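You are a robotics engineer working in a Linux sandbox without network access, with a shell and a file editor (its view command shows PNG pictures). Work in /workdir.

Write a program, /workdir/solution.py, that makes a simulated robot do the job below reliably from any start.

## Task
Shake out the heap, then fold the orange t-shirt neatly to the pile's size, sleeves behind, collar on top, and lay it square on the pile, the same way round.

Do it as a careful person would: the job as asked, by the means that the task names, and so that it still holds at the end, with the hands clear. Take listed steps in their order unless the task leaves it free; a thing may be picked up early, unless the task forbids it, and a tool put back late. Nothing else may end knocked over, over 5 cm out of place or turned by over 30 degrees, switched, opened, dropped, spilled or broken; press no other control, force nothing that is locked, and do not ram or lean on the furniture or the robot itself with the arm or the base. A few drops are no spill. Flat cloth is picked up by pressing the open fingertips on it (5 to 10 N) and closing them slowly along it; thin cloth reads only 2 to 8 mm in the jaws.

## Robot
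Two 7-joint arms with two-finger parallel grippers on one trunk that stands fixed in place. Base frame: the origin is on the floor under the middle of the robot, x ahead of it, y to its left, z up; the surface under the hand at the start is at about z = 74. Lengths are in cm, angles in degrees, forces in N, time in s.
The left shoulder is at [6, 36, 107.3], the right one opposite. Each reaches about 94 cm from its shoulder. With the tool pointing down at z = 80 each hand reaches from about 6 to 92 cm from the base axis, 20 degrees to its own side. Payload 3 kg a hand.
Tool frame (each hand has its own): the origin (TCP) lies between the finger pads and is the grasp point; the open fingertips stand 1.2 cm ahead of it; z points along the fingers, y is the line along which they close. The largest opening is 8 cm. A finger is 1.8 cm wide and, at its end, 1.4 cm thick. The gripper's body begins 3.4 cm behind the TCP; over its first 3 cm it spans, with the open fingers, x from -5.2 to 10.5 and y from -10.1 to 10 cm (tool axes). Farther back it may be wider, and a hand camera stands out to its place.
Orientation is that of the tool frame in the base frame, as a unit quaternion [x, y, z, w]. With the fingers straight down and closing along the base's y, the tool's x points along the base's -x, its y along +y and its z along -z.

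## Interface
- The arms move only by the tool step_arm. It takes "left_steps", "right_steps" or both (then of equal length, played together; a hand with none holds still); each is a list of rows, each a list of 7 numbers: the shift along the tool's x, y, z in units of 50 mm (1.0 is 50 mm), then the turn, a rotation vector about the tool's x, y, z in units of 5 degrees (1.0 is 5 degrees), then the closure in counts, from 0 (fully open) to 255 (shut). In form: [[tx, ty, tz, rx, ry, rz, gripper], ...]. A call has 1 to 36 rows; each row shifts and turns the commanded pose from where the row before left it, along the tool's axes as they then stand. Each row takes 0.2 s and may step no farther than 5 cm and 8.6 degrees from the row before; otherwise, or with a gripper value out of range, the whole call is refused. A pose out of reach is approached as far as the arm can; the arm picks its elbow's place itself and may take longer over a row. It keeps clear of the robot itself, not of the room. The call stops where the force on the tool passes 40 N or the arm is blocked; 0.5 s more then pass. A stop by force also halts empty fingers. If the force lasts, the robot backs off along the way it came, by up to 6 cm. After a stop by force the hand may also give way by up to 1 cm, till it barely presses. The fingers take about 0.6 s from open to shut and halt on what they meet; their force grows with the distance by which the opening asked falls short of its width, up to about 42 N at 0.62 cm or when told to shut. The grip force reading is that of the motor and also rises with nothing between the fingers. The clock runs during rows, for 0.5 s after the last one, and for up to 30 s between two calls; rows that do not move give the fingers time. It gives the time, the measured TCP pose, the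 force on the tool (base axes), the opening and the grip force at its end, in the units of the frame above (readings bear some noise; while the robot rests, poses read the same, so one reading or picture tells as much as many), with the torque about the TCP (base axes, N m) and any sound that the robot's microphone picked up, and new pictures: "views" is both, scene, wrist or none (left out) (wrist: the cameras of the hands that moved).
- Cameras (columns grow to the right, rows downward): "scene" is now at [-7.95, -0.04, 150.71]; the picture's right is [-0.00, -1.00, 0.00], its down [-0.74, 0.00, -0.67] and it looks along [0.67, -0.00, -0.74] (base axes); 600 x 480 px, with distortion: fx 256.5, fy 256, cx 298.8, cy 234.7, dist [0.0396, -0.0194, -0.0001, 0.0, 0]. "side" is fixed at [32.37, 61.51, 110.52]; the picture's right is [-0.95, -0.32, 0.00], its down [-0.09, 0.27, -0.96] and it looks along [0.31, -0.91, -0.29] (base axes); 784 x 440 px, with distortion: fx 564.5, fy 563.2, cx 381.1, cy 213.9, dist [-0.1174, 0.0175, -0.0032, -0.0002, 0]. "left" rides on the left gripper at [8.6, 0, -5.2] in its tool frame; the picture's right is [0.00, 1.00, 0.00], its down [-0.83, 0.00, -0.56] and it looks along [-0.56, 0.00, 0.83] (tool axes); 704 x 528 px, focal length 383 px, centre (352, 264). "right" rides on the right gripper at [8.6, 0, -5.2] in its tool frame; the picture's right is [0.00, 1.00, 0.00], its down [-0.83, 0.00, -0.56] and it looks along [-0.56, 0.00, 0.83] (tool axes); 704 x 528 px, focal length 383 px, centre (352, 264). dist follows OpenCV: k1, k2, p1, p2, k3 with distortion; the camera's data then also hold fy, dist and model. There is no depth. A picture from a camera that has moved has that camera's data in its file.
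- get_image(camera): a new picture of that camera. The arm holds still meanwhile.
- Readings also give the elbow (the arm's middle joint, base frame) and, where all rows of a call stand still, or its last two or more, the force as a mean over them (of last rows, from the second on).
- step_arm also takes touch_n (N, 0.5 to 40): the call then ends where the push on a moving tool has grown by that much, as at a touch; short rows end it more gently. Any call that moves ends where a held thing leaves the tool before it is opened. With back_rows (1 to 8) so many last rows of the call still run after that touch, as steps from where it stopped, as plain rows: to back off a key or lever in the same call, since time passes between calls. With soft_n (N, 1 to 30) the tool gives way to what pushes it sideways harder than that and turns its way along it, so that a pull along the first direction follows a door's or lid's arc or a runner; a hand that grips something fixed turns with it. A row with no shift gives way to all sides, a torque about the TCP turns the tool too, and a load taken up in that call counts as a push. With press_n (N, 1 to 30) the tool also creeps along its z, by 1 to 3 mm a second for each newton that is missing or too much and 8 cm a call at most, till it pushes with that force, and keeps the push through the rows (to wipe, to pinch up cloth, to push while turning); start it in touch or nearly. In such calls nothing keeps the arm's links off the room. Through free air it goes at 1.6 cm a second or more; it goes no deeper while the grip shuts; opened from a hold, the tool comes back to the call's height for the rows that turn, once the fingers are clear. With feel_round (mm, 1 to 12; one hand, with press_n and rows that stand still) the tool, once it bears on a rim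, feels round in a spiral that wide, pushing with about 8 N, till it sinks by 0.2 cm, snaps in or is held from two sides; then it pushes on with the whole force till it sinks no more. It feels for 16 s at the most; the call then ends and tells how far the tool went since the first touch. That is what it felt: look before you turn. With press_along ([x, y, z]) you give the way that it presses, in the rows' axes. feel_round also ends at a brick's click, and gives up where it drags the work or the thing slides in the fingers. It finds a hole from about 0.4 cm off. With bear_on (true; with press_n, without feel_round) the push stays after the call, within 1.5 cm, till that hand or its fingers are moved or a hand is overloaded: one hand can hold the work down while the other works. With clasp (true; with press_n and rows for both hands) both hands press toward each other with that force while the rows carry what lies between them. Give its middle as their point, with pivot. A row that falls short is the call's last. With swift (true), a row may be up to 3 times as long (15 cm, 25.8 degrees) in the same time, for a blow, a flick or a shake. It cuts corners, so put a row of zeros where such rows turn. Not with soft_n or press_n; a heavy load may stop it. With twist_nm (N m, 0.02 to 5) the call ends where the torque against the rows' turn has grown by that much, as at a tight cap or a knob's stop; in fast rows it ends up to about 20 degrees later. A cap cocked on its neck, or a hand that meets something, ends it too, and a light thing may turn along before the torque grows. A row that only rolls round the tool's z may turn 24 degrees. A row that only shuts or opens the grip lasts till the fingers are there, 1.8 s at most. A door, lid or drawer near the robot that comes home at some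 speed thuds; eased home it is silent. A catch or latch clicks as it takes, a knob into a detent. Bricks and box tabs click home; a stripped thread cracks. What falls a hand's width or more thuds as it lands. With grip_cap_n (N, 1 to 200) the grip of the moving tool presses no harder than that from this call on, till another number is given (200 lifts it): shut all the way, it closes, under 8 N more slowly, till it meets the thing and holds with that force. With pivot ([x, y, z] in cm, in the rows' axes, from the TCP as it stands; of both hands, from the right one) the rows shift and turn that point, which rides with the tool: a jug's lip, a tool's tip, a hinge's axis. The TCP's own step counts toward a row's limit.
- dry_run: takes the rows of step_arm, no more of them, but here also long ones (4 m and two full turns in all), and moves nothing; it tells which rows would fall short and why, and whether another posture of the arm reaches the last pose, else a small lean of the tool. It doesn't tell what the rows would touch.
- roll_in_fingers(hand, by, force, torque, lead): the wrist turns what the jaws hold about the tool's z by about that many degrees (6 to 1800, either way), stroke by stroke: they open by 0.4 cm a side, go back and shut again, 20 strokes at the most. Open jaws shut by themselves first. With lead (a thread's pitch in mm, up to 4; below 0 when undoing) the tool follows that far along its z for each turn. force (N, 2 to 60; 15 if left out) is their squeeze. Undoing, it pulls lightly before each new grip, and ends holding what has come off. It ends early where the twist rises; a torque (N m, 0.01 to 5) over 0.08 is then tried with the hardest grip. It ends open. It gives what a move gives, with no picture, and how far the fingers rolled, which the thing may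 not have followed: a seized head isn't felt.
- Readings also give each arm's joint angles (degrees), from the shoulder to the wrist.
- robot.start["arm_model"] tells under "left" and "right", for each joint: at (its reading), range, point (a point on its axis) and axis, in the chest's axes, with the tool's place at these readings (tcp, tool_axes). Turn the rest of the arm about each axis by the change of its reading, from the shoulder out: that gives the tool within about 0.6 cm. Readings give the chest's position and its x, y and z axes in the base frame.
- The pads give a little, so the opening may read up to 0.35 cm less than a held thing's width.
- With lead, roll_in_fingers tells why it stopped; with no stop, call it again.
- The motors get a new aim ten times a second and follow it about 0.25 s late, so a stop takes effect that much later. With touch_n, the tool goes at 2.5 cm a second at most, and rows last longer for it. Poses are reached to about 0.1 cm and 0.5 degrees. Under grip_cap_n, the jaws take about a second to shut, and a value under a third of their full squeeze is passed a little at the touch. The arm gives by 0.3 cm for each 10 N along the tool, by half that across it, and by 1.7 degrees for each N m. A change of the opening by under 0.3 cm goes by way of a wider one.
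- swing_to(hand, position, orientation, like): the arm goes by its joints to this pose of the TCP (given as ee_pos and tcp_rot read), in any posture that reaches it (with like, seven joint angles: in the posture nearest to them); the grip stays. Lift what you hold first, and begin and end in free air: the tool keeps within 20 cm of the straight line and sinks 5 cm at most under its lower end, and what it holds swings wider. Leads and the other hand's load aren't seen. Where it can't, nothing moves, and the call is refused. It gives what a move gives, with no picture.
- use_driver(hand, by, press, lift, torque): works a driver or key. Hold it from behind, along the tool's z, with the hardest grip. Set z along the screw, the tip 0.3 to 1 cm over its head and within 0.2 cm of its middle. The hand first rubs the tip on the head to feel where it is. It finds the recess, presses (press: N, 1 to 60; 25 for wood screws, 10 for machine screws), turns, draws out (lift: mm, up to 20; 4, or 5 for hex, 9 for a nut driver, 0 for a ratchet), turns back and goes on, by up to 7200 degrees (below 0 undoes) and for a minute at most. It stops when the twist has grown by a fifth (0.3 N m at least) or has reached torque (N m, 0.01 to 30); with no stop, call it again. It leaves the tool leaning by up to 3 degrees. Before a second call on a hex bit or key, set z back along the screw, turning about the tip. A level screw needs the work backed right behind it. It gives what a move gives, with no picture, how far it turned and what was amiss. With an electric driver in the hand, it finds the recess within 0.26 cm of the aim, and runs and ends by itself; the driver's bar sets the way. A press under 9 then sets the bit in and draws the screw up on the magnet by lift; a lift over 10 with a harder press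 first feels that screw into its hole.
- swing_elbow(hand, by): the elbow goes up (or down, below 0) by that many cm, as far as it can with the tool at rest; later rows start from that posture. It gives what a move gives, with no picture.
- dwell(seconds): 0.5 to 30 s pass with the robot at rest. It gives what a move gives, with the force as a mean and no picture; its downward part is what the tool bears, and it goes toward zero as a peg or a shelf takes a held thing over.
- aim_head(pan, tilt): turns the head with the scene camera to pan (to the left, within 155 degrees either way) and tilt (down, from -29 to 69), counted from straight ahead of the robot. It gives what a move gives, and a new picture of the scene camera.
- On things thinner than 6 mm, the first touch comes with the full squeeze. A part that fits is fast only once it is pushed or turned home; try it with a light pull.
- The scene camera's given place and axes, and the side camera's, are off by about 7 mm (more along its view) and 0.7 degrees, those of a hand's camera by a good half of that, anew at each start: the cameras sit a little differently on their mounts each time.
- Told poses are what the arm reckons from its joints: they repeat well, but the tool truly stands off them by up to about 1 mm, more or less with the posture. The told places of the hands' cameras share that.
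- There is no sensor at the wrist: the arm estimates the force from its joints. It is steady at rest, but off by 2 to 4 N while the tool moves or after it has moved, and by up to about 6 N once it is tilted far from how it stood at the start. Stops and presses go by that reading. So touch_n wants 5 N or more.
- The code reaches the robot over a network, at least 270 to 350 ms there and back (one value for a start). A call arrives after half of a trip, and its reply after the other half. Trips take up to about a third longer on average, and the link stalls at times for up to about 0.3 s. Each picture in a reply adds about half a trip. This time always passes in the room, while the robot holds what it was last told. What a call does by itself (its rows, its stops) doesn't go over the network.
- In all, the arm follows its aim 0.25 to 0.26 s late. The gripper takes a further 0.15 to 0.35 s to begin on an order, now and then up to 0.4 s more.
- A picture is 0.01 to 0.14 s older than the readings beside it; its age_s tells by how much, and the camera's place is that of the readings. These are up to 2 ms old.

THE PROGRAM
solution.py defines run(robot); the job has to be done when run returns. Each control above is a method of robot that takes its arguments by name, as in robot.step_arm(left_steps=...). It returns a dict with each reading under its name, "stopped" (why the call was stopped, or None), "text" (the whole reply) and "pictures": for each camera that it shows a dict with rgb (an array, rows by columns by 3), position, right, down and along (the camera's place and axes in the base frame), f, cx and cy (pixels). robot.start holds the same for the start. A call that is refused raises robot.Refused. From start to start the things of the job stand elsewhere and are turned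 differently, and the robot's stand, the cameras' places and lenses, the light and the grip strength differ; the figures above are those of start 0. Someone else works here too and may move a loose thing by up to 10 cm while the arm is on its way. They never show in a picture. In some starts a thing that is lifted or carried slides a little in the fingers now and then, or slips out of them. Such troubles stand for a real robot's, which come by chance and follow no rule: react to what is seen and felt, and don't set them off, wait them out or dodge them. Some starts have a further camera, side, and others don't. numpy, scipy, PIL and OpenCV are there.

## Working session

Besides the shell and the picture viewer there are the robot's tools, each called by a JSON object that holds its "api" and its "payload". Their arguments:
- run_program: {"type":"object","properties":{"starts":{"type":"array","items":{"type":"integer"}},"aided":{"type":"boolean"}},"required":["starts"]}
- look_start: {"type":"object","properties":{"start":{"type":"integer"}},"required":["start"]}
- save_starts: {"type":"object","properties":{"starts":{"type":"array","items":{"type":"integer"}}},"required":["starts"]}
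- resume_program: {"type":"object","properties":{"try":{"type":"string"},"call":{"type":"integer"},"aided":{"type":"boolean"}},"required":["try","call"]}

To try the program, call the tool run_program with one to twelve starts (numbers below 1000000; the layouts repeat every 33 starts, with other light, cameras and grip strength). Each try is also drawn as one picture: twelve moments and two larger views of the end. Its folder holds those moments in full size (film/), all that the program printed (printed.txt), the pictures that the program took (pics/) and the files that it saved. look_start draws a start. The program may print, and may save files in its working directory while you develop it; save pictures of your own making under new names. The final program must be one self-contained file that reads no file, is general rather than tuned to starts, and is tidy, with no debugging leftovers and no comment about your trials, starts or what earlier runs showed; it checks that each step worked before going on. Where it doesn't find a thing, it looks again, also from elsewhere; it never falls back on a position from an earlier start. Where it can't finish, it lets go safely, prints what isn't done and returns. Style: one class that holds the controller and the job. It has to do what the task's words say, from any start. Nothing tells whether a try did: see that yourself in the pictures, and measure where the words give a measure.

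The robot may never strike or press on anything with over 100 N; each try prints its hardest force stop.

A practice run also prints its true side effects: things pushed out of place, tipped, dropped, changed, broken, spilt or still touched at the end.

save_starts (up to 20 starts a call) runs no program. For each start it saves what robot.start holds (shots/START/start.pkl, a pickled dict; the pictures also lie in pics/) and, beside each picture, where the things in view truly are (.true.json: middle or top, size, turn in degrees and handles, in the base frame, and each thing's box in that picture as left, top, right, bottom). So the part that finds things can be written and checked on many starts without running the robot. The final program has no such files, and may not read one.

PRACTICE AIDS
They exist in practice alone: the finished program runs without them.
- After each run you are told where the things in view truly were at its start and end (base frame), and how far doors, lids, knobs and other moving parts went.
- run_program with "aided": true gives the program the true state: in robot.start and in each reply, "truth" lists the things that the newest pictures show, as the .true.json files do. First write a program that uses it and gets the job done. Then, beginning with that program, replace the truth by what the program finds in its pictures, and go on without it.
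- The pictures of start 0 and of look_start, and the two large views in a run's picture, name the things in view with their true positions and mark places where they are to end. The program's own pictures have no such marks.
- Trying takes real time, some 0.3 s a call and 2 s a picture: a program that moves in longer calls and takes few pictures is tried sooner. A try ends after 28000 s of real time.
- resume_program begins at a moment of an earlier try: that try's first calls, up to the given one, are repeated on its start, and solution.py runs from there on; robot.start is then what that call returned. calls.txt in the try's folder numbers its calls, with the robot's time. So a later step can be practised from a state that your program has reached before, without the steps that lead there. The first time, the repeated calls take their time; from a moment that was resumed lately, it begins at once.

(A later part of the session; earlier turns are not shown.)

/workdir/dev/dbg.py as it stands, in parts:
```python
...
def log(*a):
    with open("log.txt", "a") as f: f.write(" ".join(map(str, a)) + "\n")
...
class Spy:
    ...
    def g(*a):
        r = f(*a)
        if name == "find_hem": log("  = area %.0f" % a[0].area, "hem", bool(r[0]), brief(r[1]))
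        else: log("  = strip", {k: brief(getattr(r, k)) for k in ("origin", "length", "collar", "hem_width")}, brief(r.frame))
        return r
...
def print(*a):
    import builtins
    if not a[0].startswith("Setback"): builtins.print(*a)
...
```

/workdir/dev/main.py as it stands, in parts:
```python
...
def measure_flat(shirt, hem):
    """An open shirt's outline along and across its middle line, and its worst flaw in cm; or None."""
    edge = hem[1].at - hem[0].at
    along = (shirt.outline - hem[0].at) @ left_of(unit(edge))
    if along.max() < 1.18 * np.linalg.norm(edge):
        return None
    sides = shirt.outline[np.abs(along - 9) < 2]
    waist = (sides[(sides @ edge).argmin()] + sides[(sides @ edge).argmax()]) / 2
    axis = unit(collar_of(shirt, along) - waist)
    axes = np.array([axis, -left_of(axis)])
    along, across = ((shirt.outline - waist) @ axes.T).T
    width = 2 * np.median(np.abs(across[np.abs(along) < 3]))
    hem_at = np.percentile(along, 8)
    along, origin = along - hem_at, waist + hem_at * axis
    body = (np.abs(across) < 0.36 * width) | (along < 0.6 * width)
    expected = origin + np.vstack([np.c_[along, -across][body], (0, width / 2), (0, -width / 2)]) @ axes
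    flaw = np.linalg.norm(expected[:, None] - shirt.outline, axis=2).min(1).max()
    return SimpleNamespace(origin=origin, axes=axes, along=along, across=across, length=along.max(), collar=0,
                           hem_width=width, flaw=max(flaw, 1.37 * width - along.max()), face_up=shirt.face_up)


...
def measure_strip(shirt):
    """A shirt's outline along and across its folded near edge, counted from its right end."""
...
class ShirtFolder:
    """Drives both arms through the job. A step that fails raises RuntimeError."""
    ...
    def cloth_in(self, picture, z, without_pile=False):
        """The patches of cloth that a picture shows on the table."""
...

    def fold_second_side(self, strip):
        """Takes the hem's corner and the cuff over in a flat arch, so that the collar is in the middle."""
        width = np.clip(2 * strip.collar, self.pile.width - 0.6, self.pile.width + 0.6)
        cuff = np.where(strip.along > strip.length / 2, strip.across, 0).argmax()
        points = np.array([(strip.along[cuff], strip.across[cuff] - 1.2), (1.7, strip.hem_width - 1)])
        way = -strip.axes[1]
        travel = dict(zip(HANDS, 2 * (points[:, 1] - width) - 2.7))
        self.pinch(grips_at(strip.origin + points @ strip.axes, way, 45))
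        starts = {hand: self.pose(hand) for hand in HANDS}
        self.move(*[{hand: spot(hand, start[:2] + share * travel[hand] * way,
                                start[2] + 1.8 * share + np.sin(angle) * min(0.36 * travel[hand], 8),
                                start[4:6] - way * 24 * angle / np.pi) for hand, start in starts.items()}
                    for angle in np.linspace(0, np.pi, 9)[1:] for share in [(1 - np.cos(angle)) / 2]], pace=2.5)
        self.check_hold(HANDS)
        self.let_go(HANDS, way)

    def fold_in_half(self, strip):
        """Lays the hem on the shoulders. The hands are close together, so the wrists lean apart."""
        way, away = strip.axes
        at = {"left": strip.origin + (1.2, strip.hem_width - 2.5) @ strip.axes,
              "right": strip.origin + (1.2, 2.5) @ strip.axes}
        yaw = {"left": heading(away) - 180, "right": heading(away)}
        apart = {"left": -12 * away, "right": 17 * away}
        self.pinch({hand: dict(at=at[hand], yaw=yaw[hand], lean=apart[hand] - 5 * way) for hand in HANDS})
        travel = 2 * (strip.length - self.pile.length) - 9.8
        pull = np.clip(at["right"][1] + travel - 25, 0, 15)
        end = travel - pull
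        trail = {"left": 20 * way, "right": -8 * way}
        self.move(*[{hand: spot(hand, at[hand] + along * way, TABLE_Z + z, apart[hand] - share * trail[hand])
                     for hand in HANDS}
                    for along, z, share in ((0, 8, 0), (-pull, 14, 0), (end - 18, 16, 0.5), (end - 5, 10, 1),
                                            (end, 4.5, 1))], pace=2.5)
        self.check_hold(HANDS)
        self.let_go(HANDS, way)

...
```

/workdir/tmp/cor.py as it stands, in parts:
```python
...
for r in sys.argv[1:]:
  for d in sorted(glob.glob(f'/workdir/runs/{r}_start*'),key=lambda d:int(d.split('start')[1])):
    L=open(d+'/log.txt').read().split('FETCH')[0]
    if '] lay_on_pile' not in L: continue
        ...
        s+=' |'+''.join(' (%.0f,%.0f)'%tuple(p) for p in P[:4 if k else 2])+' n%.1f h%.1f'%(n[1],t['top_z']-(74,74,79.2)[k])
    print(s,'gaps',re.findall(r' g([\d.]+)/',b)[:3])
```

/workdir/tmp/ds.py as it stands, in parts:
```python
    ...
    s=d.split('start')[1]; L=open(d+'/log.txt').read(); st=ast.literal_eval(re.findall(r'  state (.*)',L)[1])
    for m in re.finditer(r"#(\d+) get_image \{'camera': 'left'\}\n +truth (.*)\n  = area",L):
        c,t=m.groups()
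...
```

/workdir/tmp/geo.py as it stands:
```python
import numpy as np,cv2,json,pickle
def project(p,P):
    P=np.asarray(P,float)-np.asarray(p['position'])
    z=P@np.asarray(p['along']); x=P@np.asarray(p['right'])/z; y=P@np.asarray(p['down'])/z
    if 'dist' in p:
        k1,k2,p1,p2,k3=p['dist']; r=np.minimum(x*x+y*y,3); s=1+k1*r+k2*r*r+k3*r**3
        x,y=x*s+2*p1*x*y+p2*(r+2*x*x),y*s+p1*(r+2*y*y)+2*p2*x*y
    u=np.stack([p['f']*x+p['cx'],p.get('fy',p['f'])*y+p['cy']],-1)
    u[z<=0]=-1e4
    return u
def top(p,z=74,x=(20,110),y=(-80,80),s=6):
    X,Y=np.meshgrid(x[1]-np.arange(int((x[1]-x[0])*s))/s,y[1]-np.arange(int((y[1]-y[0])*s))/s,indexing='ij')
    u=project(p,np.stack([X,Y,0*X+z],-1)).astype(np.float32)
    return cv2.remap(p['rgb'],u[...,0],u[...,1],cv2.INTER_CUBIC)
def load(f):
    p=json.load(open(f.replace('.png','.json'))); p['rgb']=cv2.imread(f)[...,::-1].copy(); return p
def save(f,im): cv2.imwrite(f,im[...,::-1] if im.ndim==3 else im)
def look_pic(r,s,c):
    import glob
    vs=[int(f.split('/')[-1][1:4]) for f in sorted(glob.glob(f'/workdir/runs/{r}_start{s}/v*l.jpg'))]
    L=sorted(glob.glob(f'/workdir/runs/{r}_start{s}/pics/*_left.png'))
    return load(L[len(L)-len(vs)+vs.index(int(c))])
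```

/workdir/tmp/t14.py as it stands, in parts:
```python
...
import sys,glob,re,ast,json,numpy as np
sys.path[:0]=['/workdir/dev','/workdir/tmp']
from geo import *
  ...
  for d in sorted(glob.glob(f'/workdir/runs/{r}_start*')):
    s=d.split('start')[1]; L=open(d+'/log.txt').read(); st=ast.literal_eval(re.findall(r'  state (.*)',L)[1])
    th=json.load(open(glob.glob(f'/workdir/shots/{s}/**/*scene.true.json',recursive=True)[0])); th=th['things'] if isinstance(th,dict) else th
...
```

View /workdir/tmp/m.png

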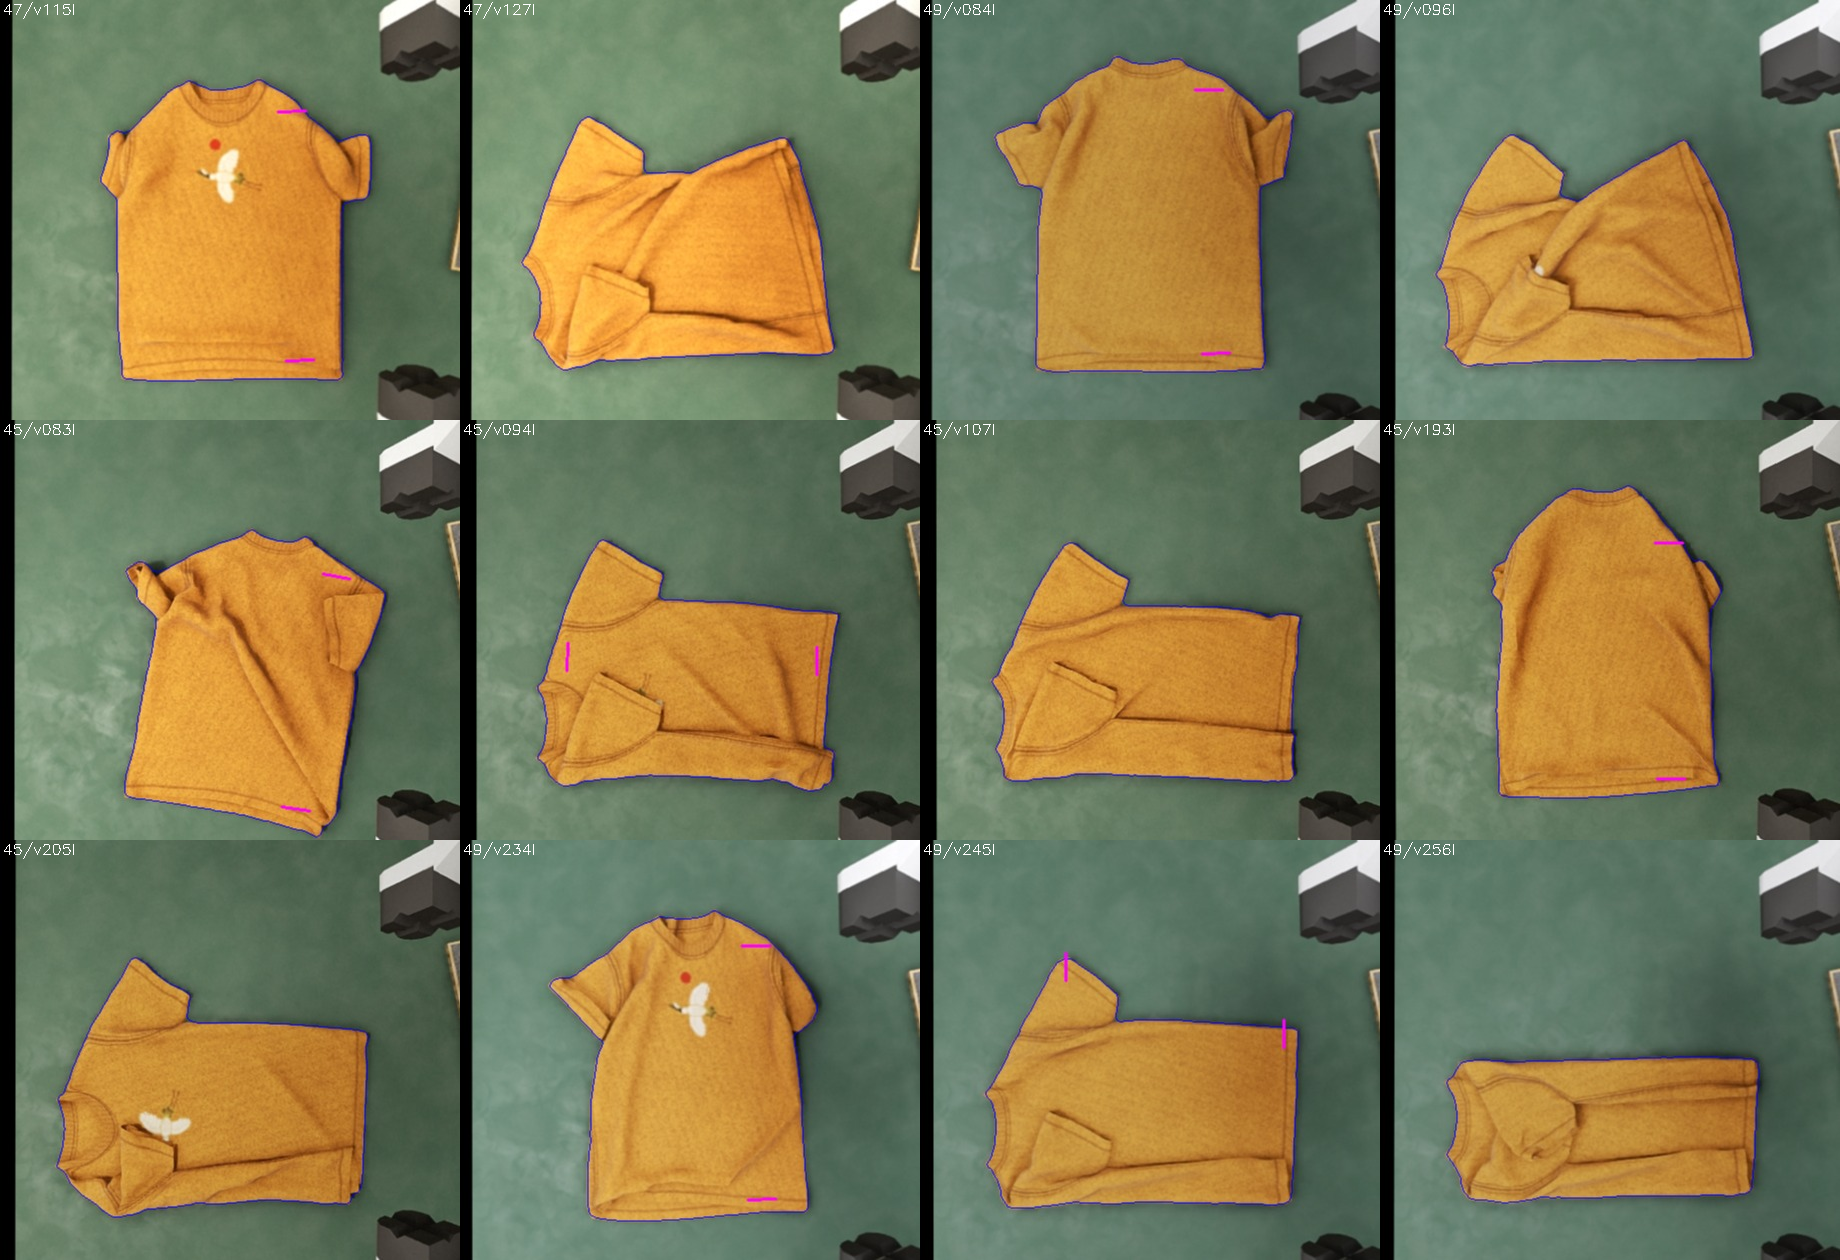

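```bash
cd /workdir/tmp; cat > fs.py <<'P'
# fs.py RUNS: each fold with its gaps and measures
import sys,glob,re,ast,numpy as np
sys.path[:0]=['/workdir/dev','/workdir/tmp']
from geo import *
from main import *
for r in sys.argv[1:]:
  for d in sorted(glob.glob(f'/workdir/runs/{r}_start*'),key=lambda d:int(d.split('start')[1])):
    s=d.split('start')[1]; L=open(d+'/log.txt').read(); st=ast.literal_eval(re.findall(r'  state (.*)',L)[1])
    f=ShirtFolder(SimpleNamespace(start={})); f.table=np.array(st['table']); f.pile=SimpleNamespace(**{k:np.array(v) if isinstance(v,list) else v for k,v in st['pile'].items()}); f.pile_z=st['pile_z']
    o='%s p%.1fx%.1f'%(s,f.pile.length,f.pile.width); flat=''
    for l in L.split('\n'):
        if m:=re.match(r"#(\d+) get_image \{'camera': 'left'",l): c=m[1]
        if m:=re.search(r'\] (lift|fold_second_side|fold_in_half) ',l): k=m[1]; g=','.join(x[1:] for x in re.findall(r' g([\d.]+)/',l))
        if '= area' in l and 'flaw' in l: t=ast.literal_eval(l[l.index('{'):]); flat='\n   F%.1fx%.1f u%d'%(t['length'],t['hem_width'],t['face_up'])
        if '= strip' in l:
            p=f.cloth_in(look_pic(r,s,c),74.5,True)[0]; t=measure_strip(p); w=lambda a:np.ptp(t.across[np.abs(t.along-a)<1])
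            o+=flat; flat=''
            o+={'lift':' | g%s l%.1f c%.1f h%.1f w%.1f u%d'%(g,t.length,t.collar,t.hem_width,t.waist_width,p.face_up),'fold_second_side':' | S c%.1f %.1f %.1f %.1f'%(t.collar,w(3),w(t.length/2),w(t.length-7)),'fold_in_half':' | H %.1f %.1f'%(t.length,t.frame.width)}[k]
    print(o.replace('\n  ','',1))
P
python3 fs.py 028 031
```

```text
0 p22.7x18.8 F44.5x31.6 u0 | g.38,.29 l44.5 c9.7 h25.2 w25.7 u1 | g.29,.38 l44.3 c8.4 h26.2 w26.3 u0 | S c8.9 18.4 18.2 18.6 | H 23.1 18.9
1 p22.4x19.0 F44.1x31.1 u0 | g.39,.37 l43.3 c10.3 h24.9 w25.0 u1 | g.32,.39 l43.4 c8.1 h26.0 w26.0 u0 | S c8.5 18.4 18.3 19.0 | H 23.4 19.0
2 p23.0x19.0 F44.1x32.2 u1 | g.35,.34 l44.1 c8.4 h24.9 w25.1 u0 | S c9.0 18.5 18.8 19.1 | H 23.1 20.4
3 p22.5x18.6 F44.3x32.0 u0 | g.4,.31 l44.9 c9.7 h24.2 w24.8 u0 | g.31,.25 l44.5 c9.2 h27.2 w27.2 u0 | S c9.3 18.6 18.7 18.6 | H 22.8 19.4
5 p22.6x18.9 F43.3x31.3 u0 | g.38,.36 l43.4 c9.0 h24.3 w25.2 u1 | g.32,.34 l43.5 c8.9 h24.9 w25.4 u0 | S c9.2 18.4 18.4 18.7 | H 22.9 19.0
6 p22.5x18.6 F42.4x31.8 u0 | g.34,.3 l43.7 c7.8 h24.9 w25.3 u0 | g.34,.34 l44.1 c8.7 h24.2 w24.3 u0 | S c8.7 17.8 18.0 18.3 | H 22.7 19.1
7 p22.6x18.7 F44.8x31.0 u0 | g.26,.29 l43.8 c8.6 h25.2 w25.6 u1 | g.35,.29 l44.0 c8.2 h23.8 w24.1 u0 | S c9.1 18.6 18.7 18.8 | H 23.5 19.1
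8 p22.4x18.6 F44.7x32.1 u0 | g.34,.29 l44.7 c8.7 h25.8 w25.8 u0 | g.34,.26 l44.7 c9.9 h25.1 w25.3 u0 | S c10.2 19.7 19.2 19.5 | H 23.3 20.4
11 p22.7x18.9 F44.3x31.8 u0 | g.34,.3 l44.7 c9.7 h25.3 w25.7 u1 | g.29,.21 l43.8 c9.4 h26.1 w30.7 u0 | g.29,.21 l43.3 c9.6 h26.1 w30.4 u0 | g.29,.21 l43.4 c9.4 h25.4 w30.1 u0
13 p22.3x18.7 F44.8x32.7 u0 | g.37,.33 l45.1 c8.9 h25.2 w25.7 u0 | g.3,.33 l44.9 c8.9 h25.6 w25.7 u0 | S c9.2 18.6 18.3 17.9 | H 22.3 18.9
21 p22.5x19.5
24 p22.3x18.6 F45.0x32.6 u1 | g.31,.28 l45.3 c9.5 h24.9 w25.2 u0 | S c10.3 19.3 19.8 19.8 | S c10.1 19.2 20.0 19.8 | H 22.5 20.7Traceback (most recent call last):
  File "/workdir/tmp/fs.py", line 16, in <module>
    p=f.cloth_in(look_pic(r,s,c),74.5,True)[0]; t=measure_strip(p); w=lambda a:np.ptp(t.across[np.abs(t.along-a)<1])
      ~~~~~~~~~~~~~~~~~~~~~~~~~~~~~~~~~~~~~^^^
IndexError: list index out of range
```

```bash
cd /workdir && cat -n dev/main.py | sed -n 1,450p
```

```text
     1	"""Shake out a heaped t-shirt, fold it to the size of the pile and lay it on the pile.
     2	
     3	Lengths are in cm and angles in degrees, in the robot's base frame.
     4	"""
     5	from contextlib import suppress
     6	from functools import partial
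     7	from itertools import combinations, permutations, product
     8	from types import SimpleNamespace
     9	
    10	import cv2
    11	import numpy as np
    12	from scipy import ndimage as ndi
    13	from scipy.spatial.transform import Rotation as Rot
    14	
    15	HANDS = ("left", "right")
    16	SHOULDER = {"left": np.array([6.0, 36.0, 107.3]), "right": np.array([6.0, -36.0, 107.3])}
    17	VIEW_YAW = {"left": -90.0, "right": 160.0}
    18	FINGERTIP = 1.2        # fingertips ahead of the TCP
    19	TABLE_Z = 74.0
    20	GRIPPER_BODY = [(x, side * y, -3.4) for x, y in ((-2, 10), (2, 10), (10.5, 2)) for side in (-1, 1)]
    21	CAMERA_PITCH = 34.0    # between a hand's camera and its fingers
    22	SCALE = 7              # pixels per cm in a top view
    23	MAP_CORNER = np.array([125.0, 100.0])
    24	MAP_SIZE = (110, 200)
    25	PARTS = {"at": slice(0, 2), "z": 2, "yaw": 3, "lean": slice(4, 6), "opening": 6}
    26	STEP = 0.5             # between the points of an outline
    27	
    28	
    29	def unit(v):
    30	    return v / np.maximum(np.linalg.norm(v, axis=-1, keepdims=True), 1e-9)
    31	
    32	
    33	def left_of(v):
    34	    return np.stack([-v[..., 1], v[..., 0]], -1)
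    35	
    36	
    37	def heading(v):
    38	    return float(np.degrees(np.arctan2(v[1], v[0])))
    39	
    40	
    41	def direction(angle):
    42	    return np.array([np.cos(np.radians(angle)), np.sin(np.radians(angle))])
    43	
    44	
    45	def nearest_turn(angle, near, period=180.0):
    46	    """The angle, changed by whole periods, that lies nearest to `near`."""
    47	    return near + (angle - near + period / 2) % period - period / 2
    48	
    49	
    50	def tangents(outline):
    51	    return unit(np.roll(outline, -3, 0) - np.roll(outline, 3, 0))
    52	
    53	
    54	def to_cm(pixels):
    55	    return MAP_CORNER - np.asarray(pixels, float)[..., ::-1] / SCALE
    56	
    57	
    58	def to_pixels(points):
    59	    return (MAP_CORNER - np.asarray(points, float))[..., ::-1] * SCALE
    60	
    61	
    62	def sample(image, points):
    63	    """A top view's values at points of the table."""
    64	    pixels = to_pixels(points)
    65	    return ndi.map_coordinates(image, [pixels[..., 1], pixels[..., 0]], order=1)
    66	
    67	
    68	def colours_at(picture, points):
    69	    """What a picture shows at a grid of points in the base frame; black outside of it."""
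    70	    ray = points - np.asarray(picture["position"])
    71	    depth = np.maximum(ray @ np.asarray(picture["along"]), 1e-3)
    72	    x, y = ray @ np.asarray(picture["right"]) / depth, ray @ np.asarray(picture["down"]) / depth
    73	    if picture.get("dist") is not None:
    74	        k1, k2, p1, p2, k3 = picture["dist"]
    75	        r = np.minimum(x * x + y * y, 3.0)
    76	        gain = 1 + k1 * r + k2 * r ** 2 + k3 * r ** 3
    77	        x, y = (x * gain + 2 * p1 * x * y + p2 * (r + 2 * x * x),
    78	                y * gain + 2 * p2 * x * y + p1 * (r + 2 * y * y))
    79	    column = np.clip(picture["f"] * x + picture["cx"], -9, 9999)
    80	    row = np.clip((picture.get("fy") or picture["f"]) * y + picture["cy"], -9, 9999)
    81	    return cv2.remap(np.asarray(picture["rgb"], np.uint8), column.astype(np.float32),
    82	                     row.astype(np.float32), cv2.INTER_LINEAR)
    83	
    84	
    85	def top_view(picture, z):
    86	    """A picture as a map of the level plane at height z."""
    87	    rows, columns = np.indices((MAP_SIZE[0] * SCALE, MAP_SIZE[1] * SCALE))
    88	    plane = to_cm(np.stack([columns, rows], -1))
    89	    return colours_at(picture, np.dstack([plane, np.full(rows.shape, z)]))
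    90	
    91	
    92	def disc(radius):
    93	    size = 2 * round(radius * SCALE) + 1
    94	    return cv2.getStructuringElement(cv2.MORPH_ELLIPSE, (size, size))
    95	
    96	
    97	def cloth_masks(image):
    98	    """Where a top view shows orange cloth, print included, and where its pale print."""
    99	    red, green, blue = cv2.split(cv2.GaussianBlur(image.astype(np.float32), (0, 0), 0.8) + 3)
   100	    orange = ((red > 0.98 * green) & (red > 1.65 * blue) & (red > 35)).astype(np.uint8)
   101	    orange = cv2.morphologyEx(orange, cv2.MORPH_OPEN, disc(0.45))
   102	    if not orange.any():
   103	        return orange, orange
   104	    near = cv2.dilate(orange, disc(2.5))
   105	    table_tint = np.median((red / green)[near > orange])
   106	    pale = near & (red > 0.8 * np.median(red[orange > 0])) & (red > 1.13 * table_tint * green)
   107	    pale = cv2.morphologyEx(pale & (blue > 0.55 * red), cv2.MORPH_OPEN, disc(0.3))
   108	    return cv2.morphologyEx(orange | pale, cv2.MORPH_CLOSE, disc(0.6)), pale
   109	
   110	
   111	def patches(mask, least_area):
   112	    """The separate patches of a top view's mask, with their holes filled, largest first."""
   113	    found = []
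   114	    for contour in cv2.findContours(mask, cv2.RETR_EXTERNAL, cv2.CHAIN_APPROX_NONE)[0]:
   115	        area = cv2.contourArea(contour) / SCALE ** 2
   116	        if area < least_area:
   117	            continue
   118	        filled = cv2.drawContours(np.zeros_like(mask), [contour], 0, 1, -1)
   119	        line = ndi.gaussian_filter1d(to_cm(contour[:, 0]), 1.5, axis=0, mode="wrap")
   120	        if cv2.contourArea(line.astype(np.float32), True) < 0:
   121	            line = line[::-1]
   122	        line = np.vstack([line, line[:1]])
   123	        run = np.r_[0, np.cumsum(np.linalg.norm(np.diff(line, axis=0), axis=1))]
   124	        even = np.arange(0, run[-1], STEP)
   125	        outline = np.stack([np.interp(even, run, line[:, k]) for k in (0, 1)], 1)
   126	        centre = to_cm(np.argwhere(filled).mean(0)[::-1])
   127	        found.append(SimpleNamespace(mask=filled, outline=outline, area=area, centre=centre))
   128	    return sorted(found, key=lambda patch: -patch.area)
   129	
   130	
   131	def table_bounds(image):
   132	    """The lowest and the highest x and y of the green table top in the middle of a top view."""
   133	    tint = np.log(cv2.GaussianBlur(image.astype(np.float32), (0, 0), 4) + 3)
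   134	    tint = tint[..., 1] - tint[..., 0]
   135	    rows, columns = np.array(tint.shape) // 3
   136	    green = tint > np.median(tint[rows:-rows // 2, columns:-columns]) - 0.11
   137	    top = patches(cv2.morphologyEx(green.astype(np.uint8), cv2.MORPH_OPEN, disc(2.0)), 0)[0]
   138	    return np.percentile(top.outline, [3, 97], axis=0)
   139	
   140	
   141	def cloth_around(patch, points, radius):
   142	    """The share of cloth in a circle around each point, and the way in which most of it lies."""
   143	    span = np.linspace(-radius, radius, 25)
   144	    around = np.stack(np.meshgrid(span, span), -1).reshape(-1, 2)
   145	    around = around[np.linalg.norm(around, axis=1) <= radius]
   146	    inside = sample(patch.mask.astype(np.float32), points[..., None, :] + around)
   147	    return inside.mean(-1), unit(inside @ around)
   148	
   149	
   150	def corners(patch):
   151	    """The tips of an outline, with their way inward and the share of cloth around them."""
   152	    share, inward = cloth_around(patch, patch.outline, 3)
   153	    share = ndi.gaussian_filter1d(share, 1.0, mode="wrap")
   154	    tips = np.flatnonzero((share == ndi.minimum_filter1d(share, 11, mode="wrap")) & (share < 0.44))
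   155	    return [SimpleNamespace(index=i, at=patch.outline[i], inward=inward[i], share=share[i]) for i in tips]
   156	
   157	
   158	def stitching(patch, image):
   159	    """How clearly a dark line of stitches runs inside each point of an outline."""
   160	    shade = ndi.gaussian_filter(np.log(image[..., :2].sum(-1, dtype=np.float32) + 10), 0.6)
   161	    line = ndi.gaussian_filter1d(patch.outline, 1.0, axis=0, mode="wrap")
   162	    inward = left_of(tangents(line))
   163	    depths = np.arange(0.5, 2.95, 0.1)
   164	    band = sample(shade, line[:, None] + depths[:, None] * inward[:, None])
   165	    band = ndi.uniform_filter1d(band, 7, axis=0, mode="wrap")
   166	    dip = np.minimum(band[:, :-10], band[:, 10:]) - band[:, 5:-5]
   167	    return np.clip(dip.max(1) / 0.05, 0, 1)
   168	
   169	
   170	def stitched_edges(patch, shortest, longest):
   171	    """The straight pieces of an outline from corner to corner, the most like a hem first."""
   172	    stitched, edges = stitching(patch, patch.image), []
   173	    for first, last in permutations(corners(patch), 2):
   174	        piece = np.arange(first.index, first.index + (last.index - first.index) % len(stitched))
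   175	        chord = np.linalg.norm(last.at - first.at)
   176	        if max(shortest, 0.9 * len(piece) * STEP) < chord < longest:
   177	            bulge = (patch.outline.take(piece, 0, mode="wrap") - first.at) @ left_of(last.at - first.at) / chord
   178	            score = (stitched.take(piece, mode="wrap").mean() - 5 * max(first.share + last.share - 0.74, 0)
   179	                     - 0.2 * max(np.ptp(bulge) - 2, 0))
   180	            edges.append(SimpleNamespace(ends=(first, last), length=chord, score=score))
   181	    return sorted(edges, key=lambda edge: -edge.score)
   182	
   183	
   184	def frame_of(patch, near):
   185	    """The rectangle around a patch; its axis is the side's direction nearest to `near`.
   186	
   187	    Its notch is the depth of the hollow, such as a collar makes, in the side that the axis points at.
   188	    """
   189	    quarter_turns = (tangents(patch.outline) @ (1, 1j)) ** 4
   190	    axis = direction(nearest_turn(np.angle(quarter_turns.sum(), deg=True) / 4, near, 90))
   191	    axes = np.array([axis, left_of(axis)])
   192	    low, high = np.percentile(patch.outline @ axes.T, [1, 99], axis=0)
   193	    length, width = high - low
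   194	    along, across = (patch.outline @ axes.T - (low + high) / 2).T
   195	    return SimpleNamespace(centre=(low + high) / 2 @ axes, axis=axis, length=length, width=width,
   196	                           fill=patch.area / length / width, notch=length / 2 - along[np.abs(across) < 1].max())
   197	
   198	
   199	def overlap(one, other):
   200	    return np.count_nonzero(one & other) / np.count_nonzero(one | other)
   201	
   202	
   203	def collar_of(shirt, along):
   204	    """The middle of the hollow at that end of an outline where `along` is greatest."""
   205	    hull, top = cv2.convexHull(shirt.outline.astype(np.float32)), shirt.outline[along > along.max() - 3.5]
   206	    depths = np.array([cv2.pointPolygonTest(hull, point.tolist(), True) for point in top])
   207	    return np.average(top, axis=0, weights=depths ** 4 + 1e-3)
   208	
   209	
   210	def measure_flat(shirt, hem):
   211	    """An open shirt's outline along and across its middle line, and its worst flaw in cm; or None."""
   212	    edge = hem[1].at - hem[0].at
   213	    along = (shirt.outline - hem[0].at) @ left_of(unit(edge))
   214	    if along.max() < 1.18 * np.linalg.norm(edge):
   215	        return None
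   216	    sides = shirt.outline[np.abs(along - 9) < 2]
   217	    waist = (sides[(sides @ edge).argmin()] + sides[(sides @ edge).argmax()]) / 2
   218	    axis = unit(collar_of(shirt, along) - waist)
   219	    axes = np.array([axis, -left_of(axis)])
   220	    along, across = ((shirt.outline - waist) @ axes.T).T
   221	    width = 2 * np.median(np.abs(across[np.abs(along) < 3]))
   222	    hem_at = np.percentile(along, 8)
   223	    along, origin = along - hem_at, waist + hem_at * axis
   224	    body = (np.abs(across) < 0.36 * width) | (along < 0.6 * width)
   225	    expected = origin + np.vstack([np.c_[along, -across][body], (0, width / 2), (0, -width / 2)]) @ axes
   226	    flaw = np.linalg.norm(expected[:, None] - shirt.outline, axis=2).min(1).max()
   227	    return SimpleNamespace(origin=origin, axes=axes, along=along, across=across, length=along.max(), collar=0,
   228	                           hem_width=width, flaw=max(flaw, 1.37 * width - along.max()), face_up=shirt.face_up)
   229	
   230	
   231	def find_hem(shirt, folded_width):
   232	    """The hem's two corners, and the shirt's measures if it lies open; None for what is missing."""
   233	    edges = stitched_edges(shirt, 1.4 * folded_width, 2.05 * folded_width)
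   234	    flats = [(edge.ends, flat) for edge in edges if (flat := measure_flat(shirt, edge.ends)) and flat.flaw < 5.5]
   235	    if flats:
   236	        return min(flats, key=lambda found: found[1].flaw)
   237	    hems = [edge.ends for edge in edges if edge.score > 0.68 and edge.length > 1.55 * folded_width]
   238	    return (hems[0] if hems else None), None
   239	
   240	
   241	def rated_corners(shirt, folded_width, let_go_at):
   242	    """The corners, rated by how like a stitched corner, best a cuff's, they look or looked before."""
   243	    tips, stitched = corners(shirt), stitching(shirt, shirt.image)
   244	    cuffs = stitched_edges(shirt, 0.3 * folded_width, 0.6 * folded_width)
   245	    for tip in tips:
   246	        earlier = [cuff for at, cuff in let_go_at if np.linalg.norm(tip.at - at) < 7]
   247	        tip.seam = max(stitched.take(tip.index + way * np.arange(4, 24), mode="wrap").mean() for way in (1, -1))
   248	        tip.cuff = max([0, *earlier, *(edge.score for edge in cuffs for end in edge.ends if end.index == tip.index)])
   249	        tip.was_held = bool(earlier)
   250	        bluntness = 4 * max(tip.share, 0.36) + 8 * max(cloth_around(shirt, tip.at, 8)[0], 0.3)
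   251	        tip.rating = 0.7 * (tip.cuff + max(tip.seam, 0.8 * tip.was_held)) - bluntness
   252	    return tips
   253	
   254	
   255	def measure_strip(shirt):
   256	    """A shirt's outline along and across its folded near edge, counted from its right end."""
   257	    normal = left_of(tangents(shirt.outline))
   258	    near_edge = shirt.outline[(normal[:, 0] > 0.9) & (shirt.outline[:, 0] < shirt.centre[0])]
   259	    origin, axis = line_through(near_edge if len(near_edge) > 5 else shirt.outline, (0, 1))
   260	    axes = np.array([axis, -left_of(axis)])
   261	    along, across = ((shirt.outline - origin) @ axes.T).T
   262	    end = np.percentile(along, 6)
   263	    along = along - end
   264	    return SimpleNamespace(origin=origin + end * axis, axes=axes, along=along, across=across, length=along.max(),
   265	                           collar=(collar_of(shirt, along) - origin) @ axes[1], face_up=shirt.face_up,
   266	                           hem_width=across[np.abs(along - 2.5) < 1].max(initial=0),
   267	                           waist_width=across[along < 14].max(), frame=frame_of(shirt, heading(axis)))
   268	
   269	
   270	def line_through(points, near):
   271	    """A point and the direction, on the side of `near`, of the line that most points lie on."""
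   272	    fit = cv2.fitLine(points.astype(np.float32), cv2.DIST_L1, 0, 0.01, 0.01).ravel().astype(float)
   273	    return fit[2:], fit[:2] * np.sign(fit[:2] @ near)
   274	
   275	
   276	def orientation(yaw, lean):
   277	    """The fingers point down, are turned by yaw and then swing out along the vector `lean`."""
   278	    return (Rot.from_rotvec([lean[1], -lean[0], 0], degrees=True)
   279	            * Rot.from_euler("yz", [180, yaw], degrees=True))
   280	
   281	
   282	def lowest_height(yaw, lean):
   283	    """How low the TCP may go before the gripper's body meets the table."""
   284	    return TABLE_Z + 0.5 - orientation(yaw, lean).apply(GRIPPER_BODY)[:, 2].min()
   285	
   286	
   287	def easy_yaw(hand, at):
   288	    """The yaw in the middle of a wrist's range."""
   289	    return heading(at - SHOULDER[hand][:2]) + (-45 if hand == "left" else 45)
   290	
   291	
   292	def in_reach(hand, at, z, lean):
   293	    fingers = orientation(0, lean).apply([0, 0, 1])
   294	    flange = np.r_[at, z] - 20.7 * fingers - SHOULDER[hand]
   295	    return 25 < np.hypot(flange @ fingers, np.linalg.norm(np.cross(flange, fingers)) - 8.8) < 69.5
   296	
   297	
   298	def spot(hand, at, z, lean=(0, 0), **more):
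   299	    """A waypoint, with as much further lean from or to the shoulder as the arm needs."""
   300	    outward = unit(at - SHOULDER[hand][:2])
   301	    leans = [lean + outward * angle for angle in sorted(range(-40, 56, 2), key=abs)]
   302	    lean = next((each for each in leans if in_reach(hand, at, z, each)), leans[-1])
   303	    return dict(at=at, z=z, lean=lean, **more)
   304	
   305	
   306	def grip_at(hand, at, yaw, slack=0):
   307	    """A waypoint that sets both fingertips on a point of the table, or None if out of reach."""
   308	    for turn in sorted(range(-slack, slack + 1, 15), key=abs):
   309	        for angle in (8, 0, 16, -8, 24, -16, 32, -21):
   310	            lean = angle * direction(yaw + turn + 180)
   311	            if abs(yaw + turn - easy_yaw(hand, at)) < 150 and in_reach(hand, at, TABLE_Z + 1, lean):
   312	                return dict(at=at, yaw=yaw + turn, lean=lean)
   313	    return None
   314	
   315	
   316	def grips_at(points, closing=None, slack=0):
   317	    """Shares two points out between the hands so that the arms keep apart, or gives None.
   318	
   319	    The fingers close across the line between the points, or along the `closing` direction.
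   320	    """
   321	    best, best_room = None, 8.0
   322	    for order in permutations((0, 1)):
   323	        line = nearest_turn(heading(points[order[0]] - points[order[1]]), 90, 360)
   324	        grips, arms = {}, []
   325	        for hand, k, yaw in zip(HANDS, order, (line - 180, line)):
   326	            if closing is not None:
   327	                yaw = nearest_turn(heading(closing) + 90, yaw - 5 * np.sign(SHOULDER[hand][1]))
   328	            grips[hand] = grip_at(hand, points[k], yaw, slack)
   329	            arms.append(np.linspace(SHOULDER[hand][:2], points[k]))
   330	        room = np.linalg.norm(arms[0][:, None] - arms[1], axis=2).min()
   331	        if all(grips.values()) and room > best_room:
   332	            best, best_room = grips, room
   333	    return best
   334	
   335	
   336	def hem_grips(hem):
   337	    edge = unit(hem[1].at - hem[0].at)
   338	    points = [end.at + 0.8 * left_of(edge) + inset * edge for end, inset in zip(hem, (2, -2))]
   339	    return grips_at(points, left_of(edge), 90)
   340	
   341	
   342	def corner_pairs(tips):
   343	    """Grips for pairs of corners that are far apart and were not both just held, the best first."""
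   344	    pairs = [(one.rating + other.rating + 0.015 * gap, (one, other)) for one, other in combinations(tips, 2)
   345	             if (gap := np.linalg.norm(one.at - other.at)) > 25 and not (one.was_held and other.was_held)]
   346	    return [grips for _, pair in sorted(pairs, key=lambda rated: -rated[0])
   347	            if (grips := grips_at([tip.at + 2 * tip.inward for tip in pair], slack=90))]
   348	
   349	
   350	def row_between(start, end):
   351	    before, after = orientation(start[3], start[4:6]), orientation(end[3], end[4:6])
   352	    shift = before.inv().apply(end[:3] - start[:3]) / 5
   353	    turn = (before.inv() * after).as_rotvec(degrees=True) / 5
   354	    return [*np.round(np.r_[shift, turn], 6).tolist(), round(255 * (1 - float(end[6]) / 8))]
   355	
   356	
   357	class ShirtFolder:
   358	    """Drives both arms through the job. A step that fails raises RuntimeError."""
   359	
   360	    def __init__(self, robot):
   361	        self.robot = robot
   362	        self.readings = robot.start
   363	        self.opening = dict.fromkeys(HANDS, 8.0)
   364	        self.camera_error = dict.fromkeys(HANDS, np.zeros(2))
   365	        self.table = self.pile = self.pile_z = self.near_x = None
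   366	
   367	    @property
   368	    def work_y(self):
   369	        """The middle of the free part of the table, to the left of the pile."""
   370	        return min(max(self.pile.centre[1] + 45, 6), self.table[1, 1] - 29)
   371	
   372	    # Moving
   373	
   374	    def pose(self, hand):
   375	        """x, y, z, yaw, the lean's x and y, and the opening."""
   376	        tool = Rot.from_quat(self.readings[hand + "_tcp_rot"])
   377	        fingers = tool.apply([0, 0, 1])
   378	        lean = unit(fingers[:2]) * np.degrees(np.arctan2(np.hypot(*fingers[:2]), -fingers[2]))
   379	        yaw = -(orientation(0, lean).inv() * tool).as_rotvec(degrees=True)[2]
   380	        place = np.array(self.readings[hand + "_ee_pos"])
   381	        return np.r_[place, nearest_turn(yaw, easy_yaw(hand, place[:2]), 360), lean, self.opening[hand]]
   382	
   383	    def move(self, *legs, pace=4.5, **options):
   384	        """Goes through legs {hand: waypoint}. What a waypoint doesn't name stays as it is."""
   385	        tracks = {hand: [self.pose(hand)] for leg in legs for hand in leg}
   386	        for leg in legs:
   387	            goals, count = {hand: track[-1].copy() for hand, track in tracks.items()}, 1
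   388	            for hand, waypoint in leg.items():
   389	                for name in PARTS.keys() & waypoint.keys():
   390	                    goals[hand][PARTS[name]] = waypoint[name]
   391	                goals[hand][:3] += waypoint.get("by", 0)
   392	                goals[hand][2] = max(goals[hand][2], lowest_height(goals[hand][3], goals[hand][4:6]))
   393	                change = goals[hand] - tracks[hand][-1]
   394	                needed = max(np.linalg.norm(change[:3]) / pace, np.linalg.norm(change[3:6]) / 7.4)
   395	                count = max(count, waypoint.get("rows", 1), int(np.ceil(needed)))
   396	            for hand, track in tracks.items():
   397	                steps = np.linspace(track[-1], goals[hand], count + 1)[1:]
   398	                if "rows" not in leg.get(hand, {}):
   399	                    steps[:, 6] = goals[hand][6]
   400	                track.extend(steps)
   401	        rows = {hand: list(map(row_between, track, track[1:])) for hand, track in tracks.items()}
   402	        for first in range(0, max(map(len, rows.values())), 36):
   403	            self.readings = self.robot.step_arm(
   404	                **{hand + "_steps": rows[hand][first:first + 36] for hand in rows}, **options)
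   405	            aims = {hand: track[:first + 37][-1] for hand, track in tracks.items()}
   406	            self.opening.update({hand: aim[6] for hand, aim in aims.items()})
   407	            stopped = self.readings["stopped"]
   408	            if stopped and "touch_n" in options and "left the tool" not in stopped:
   409	                return
   410	            if stopped:
   411	                raise RuntimeError(stopped)
   412	            miss = max(np.linalg.norm(self.pose(hand)[:3] - aim[:3]) for hand, aim in aims.items())
   413	            if miss > 3 and "press_n" not in options:
   414	                raise RuntimeError("a hand did not get to its place")
   415	
   416	    def swing(self, hand, at, z, yaw, lean):
   417	        """Goes through free air into the posture that keeps the elbow upright."""
   418	        if np.abs(self.pose(hand)[:6] - np.r_[at, z, yaw, lean]).max() < 1:
   419	            return
   420	        mirror, bearing = -np.sign(SHOULDER[hand][1]), heading(at - SHOULDER[hand][:2])
   421	        upright = np.array([mirror * bearing, 10, 0, 120, 0, 55, mirror * (bearing - yaw)])
   422	        try:
   423	            self.readings = self.robot.swing_to(
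   424	                hand=hand, position=np.r_[at, z].tolist(), like=upright.tolist(),
   425	                orientation=orientation(yaw, lean).as_quat().tolist())
   426	        except self.robot.Refused:
   427	            self.move({hand: dict(at=at, z=z, yaw=yaw, lean=lean)})
   428	        if self.readings["stopped"]:
   429	            raise RuntimeError(self.readings["stopped"])
   430	
   431	    def park(self, hand):
   432	        y = self.work_y + 42 if hand == "left" else max(self.pile.centre[1] - 5, self.table[0, 1] + 24)
   433	        self.swing(hand, (50, y), TABLE_Z + 28, easy_yaw(hand, (50, y)), (0, 0))
   434	
   435	    def touch(self, grips, width, clear):
   436	        """Sets the fingertips, `width` apart, down at {hand: waypoint}, feeling from `clear` over the table."""
   437	        if not grips or not all(grips.values()):
   438	            raise RuntimeError("the cloth lies out of reach")
   439	        for hand in set(HANDS) - set(grips):
   440	            self.park(hand)
   441	        self.move({hand: dict(grip, z=TABLE_Z + clear + 7, opening=width) for hand, grip in grips.items()},
   442	                  {hand: dict(z=TABLE_Z + clear) for hand in grips})
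   443	        self.move({hand: dict(z=TABLE_Z + 0.6) for hand in grips}, pace=0.36, touch_n=5.5)
   444	
   445	    def pinch(self, grips, width=4.0, clear=4.5):
   446	        self.touch(grips, width, clear)
   447	        self.close(grips)
   448	
   449	    def close(self, hands):
   450	        """Presses the fingertips on the cloth and closes them along it, till they squeeze."""
```

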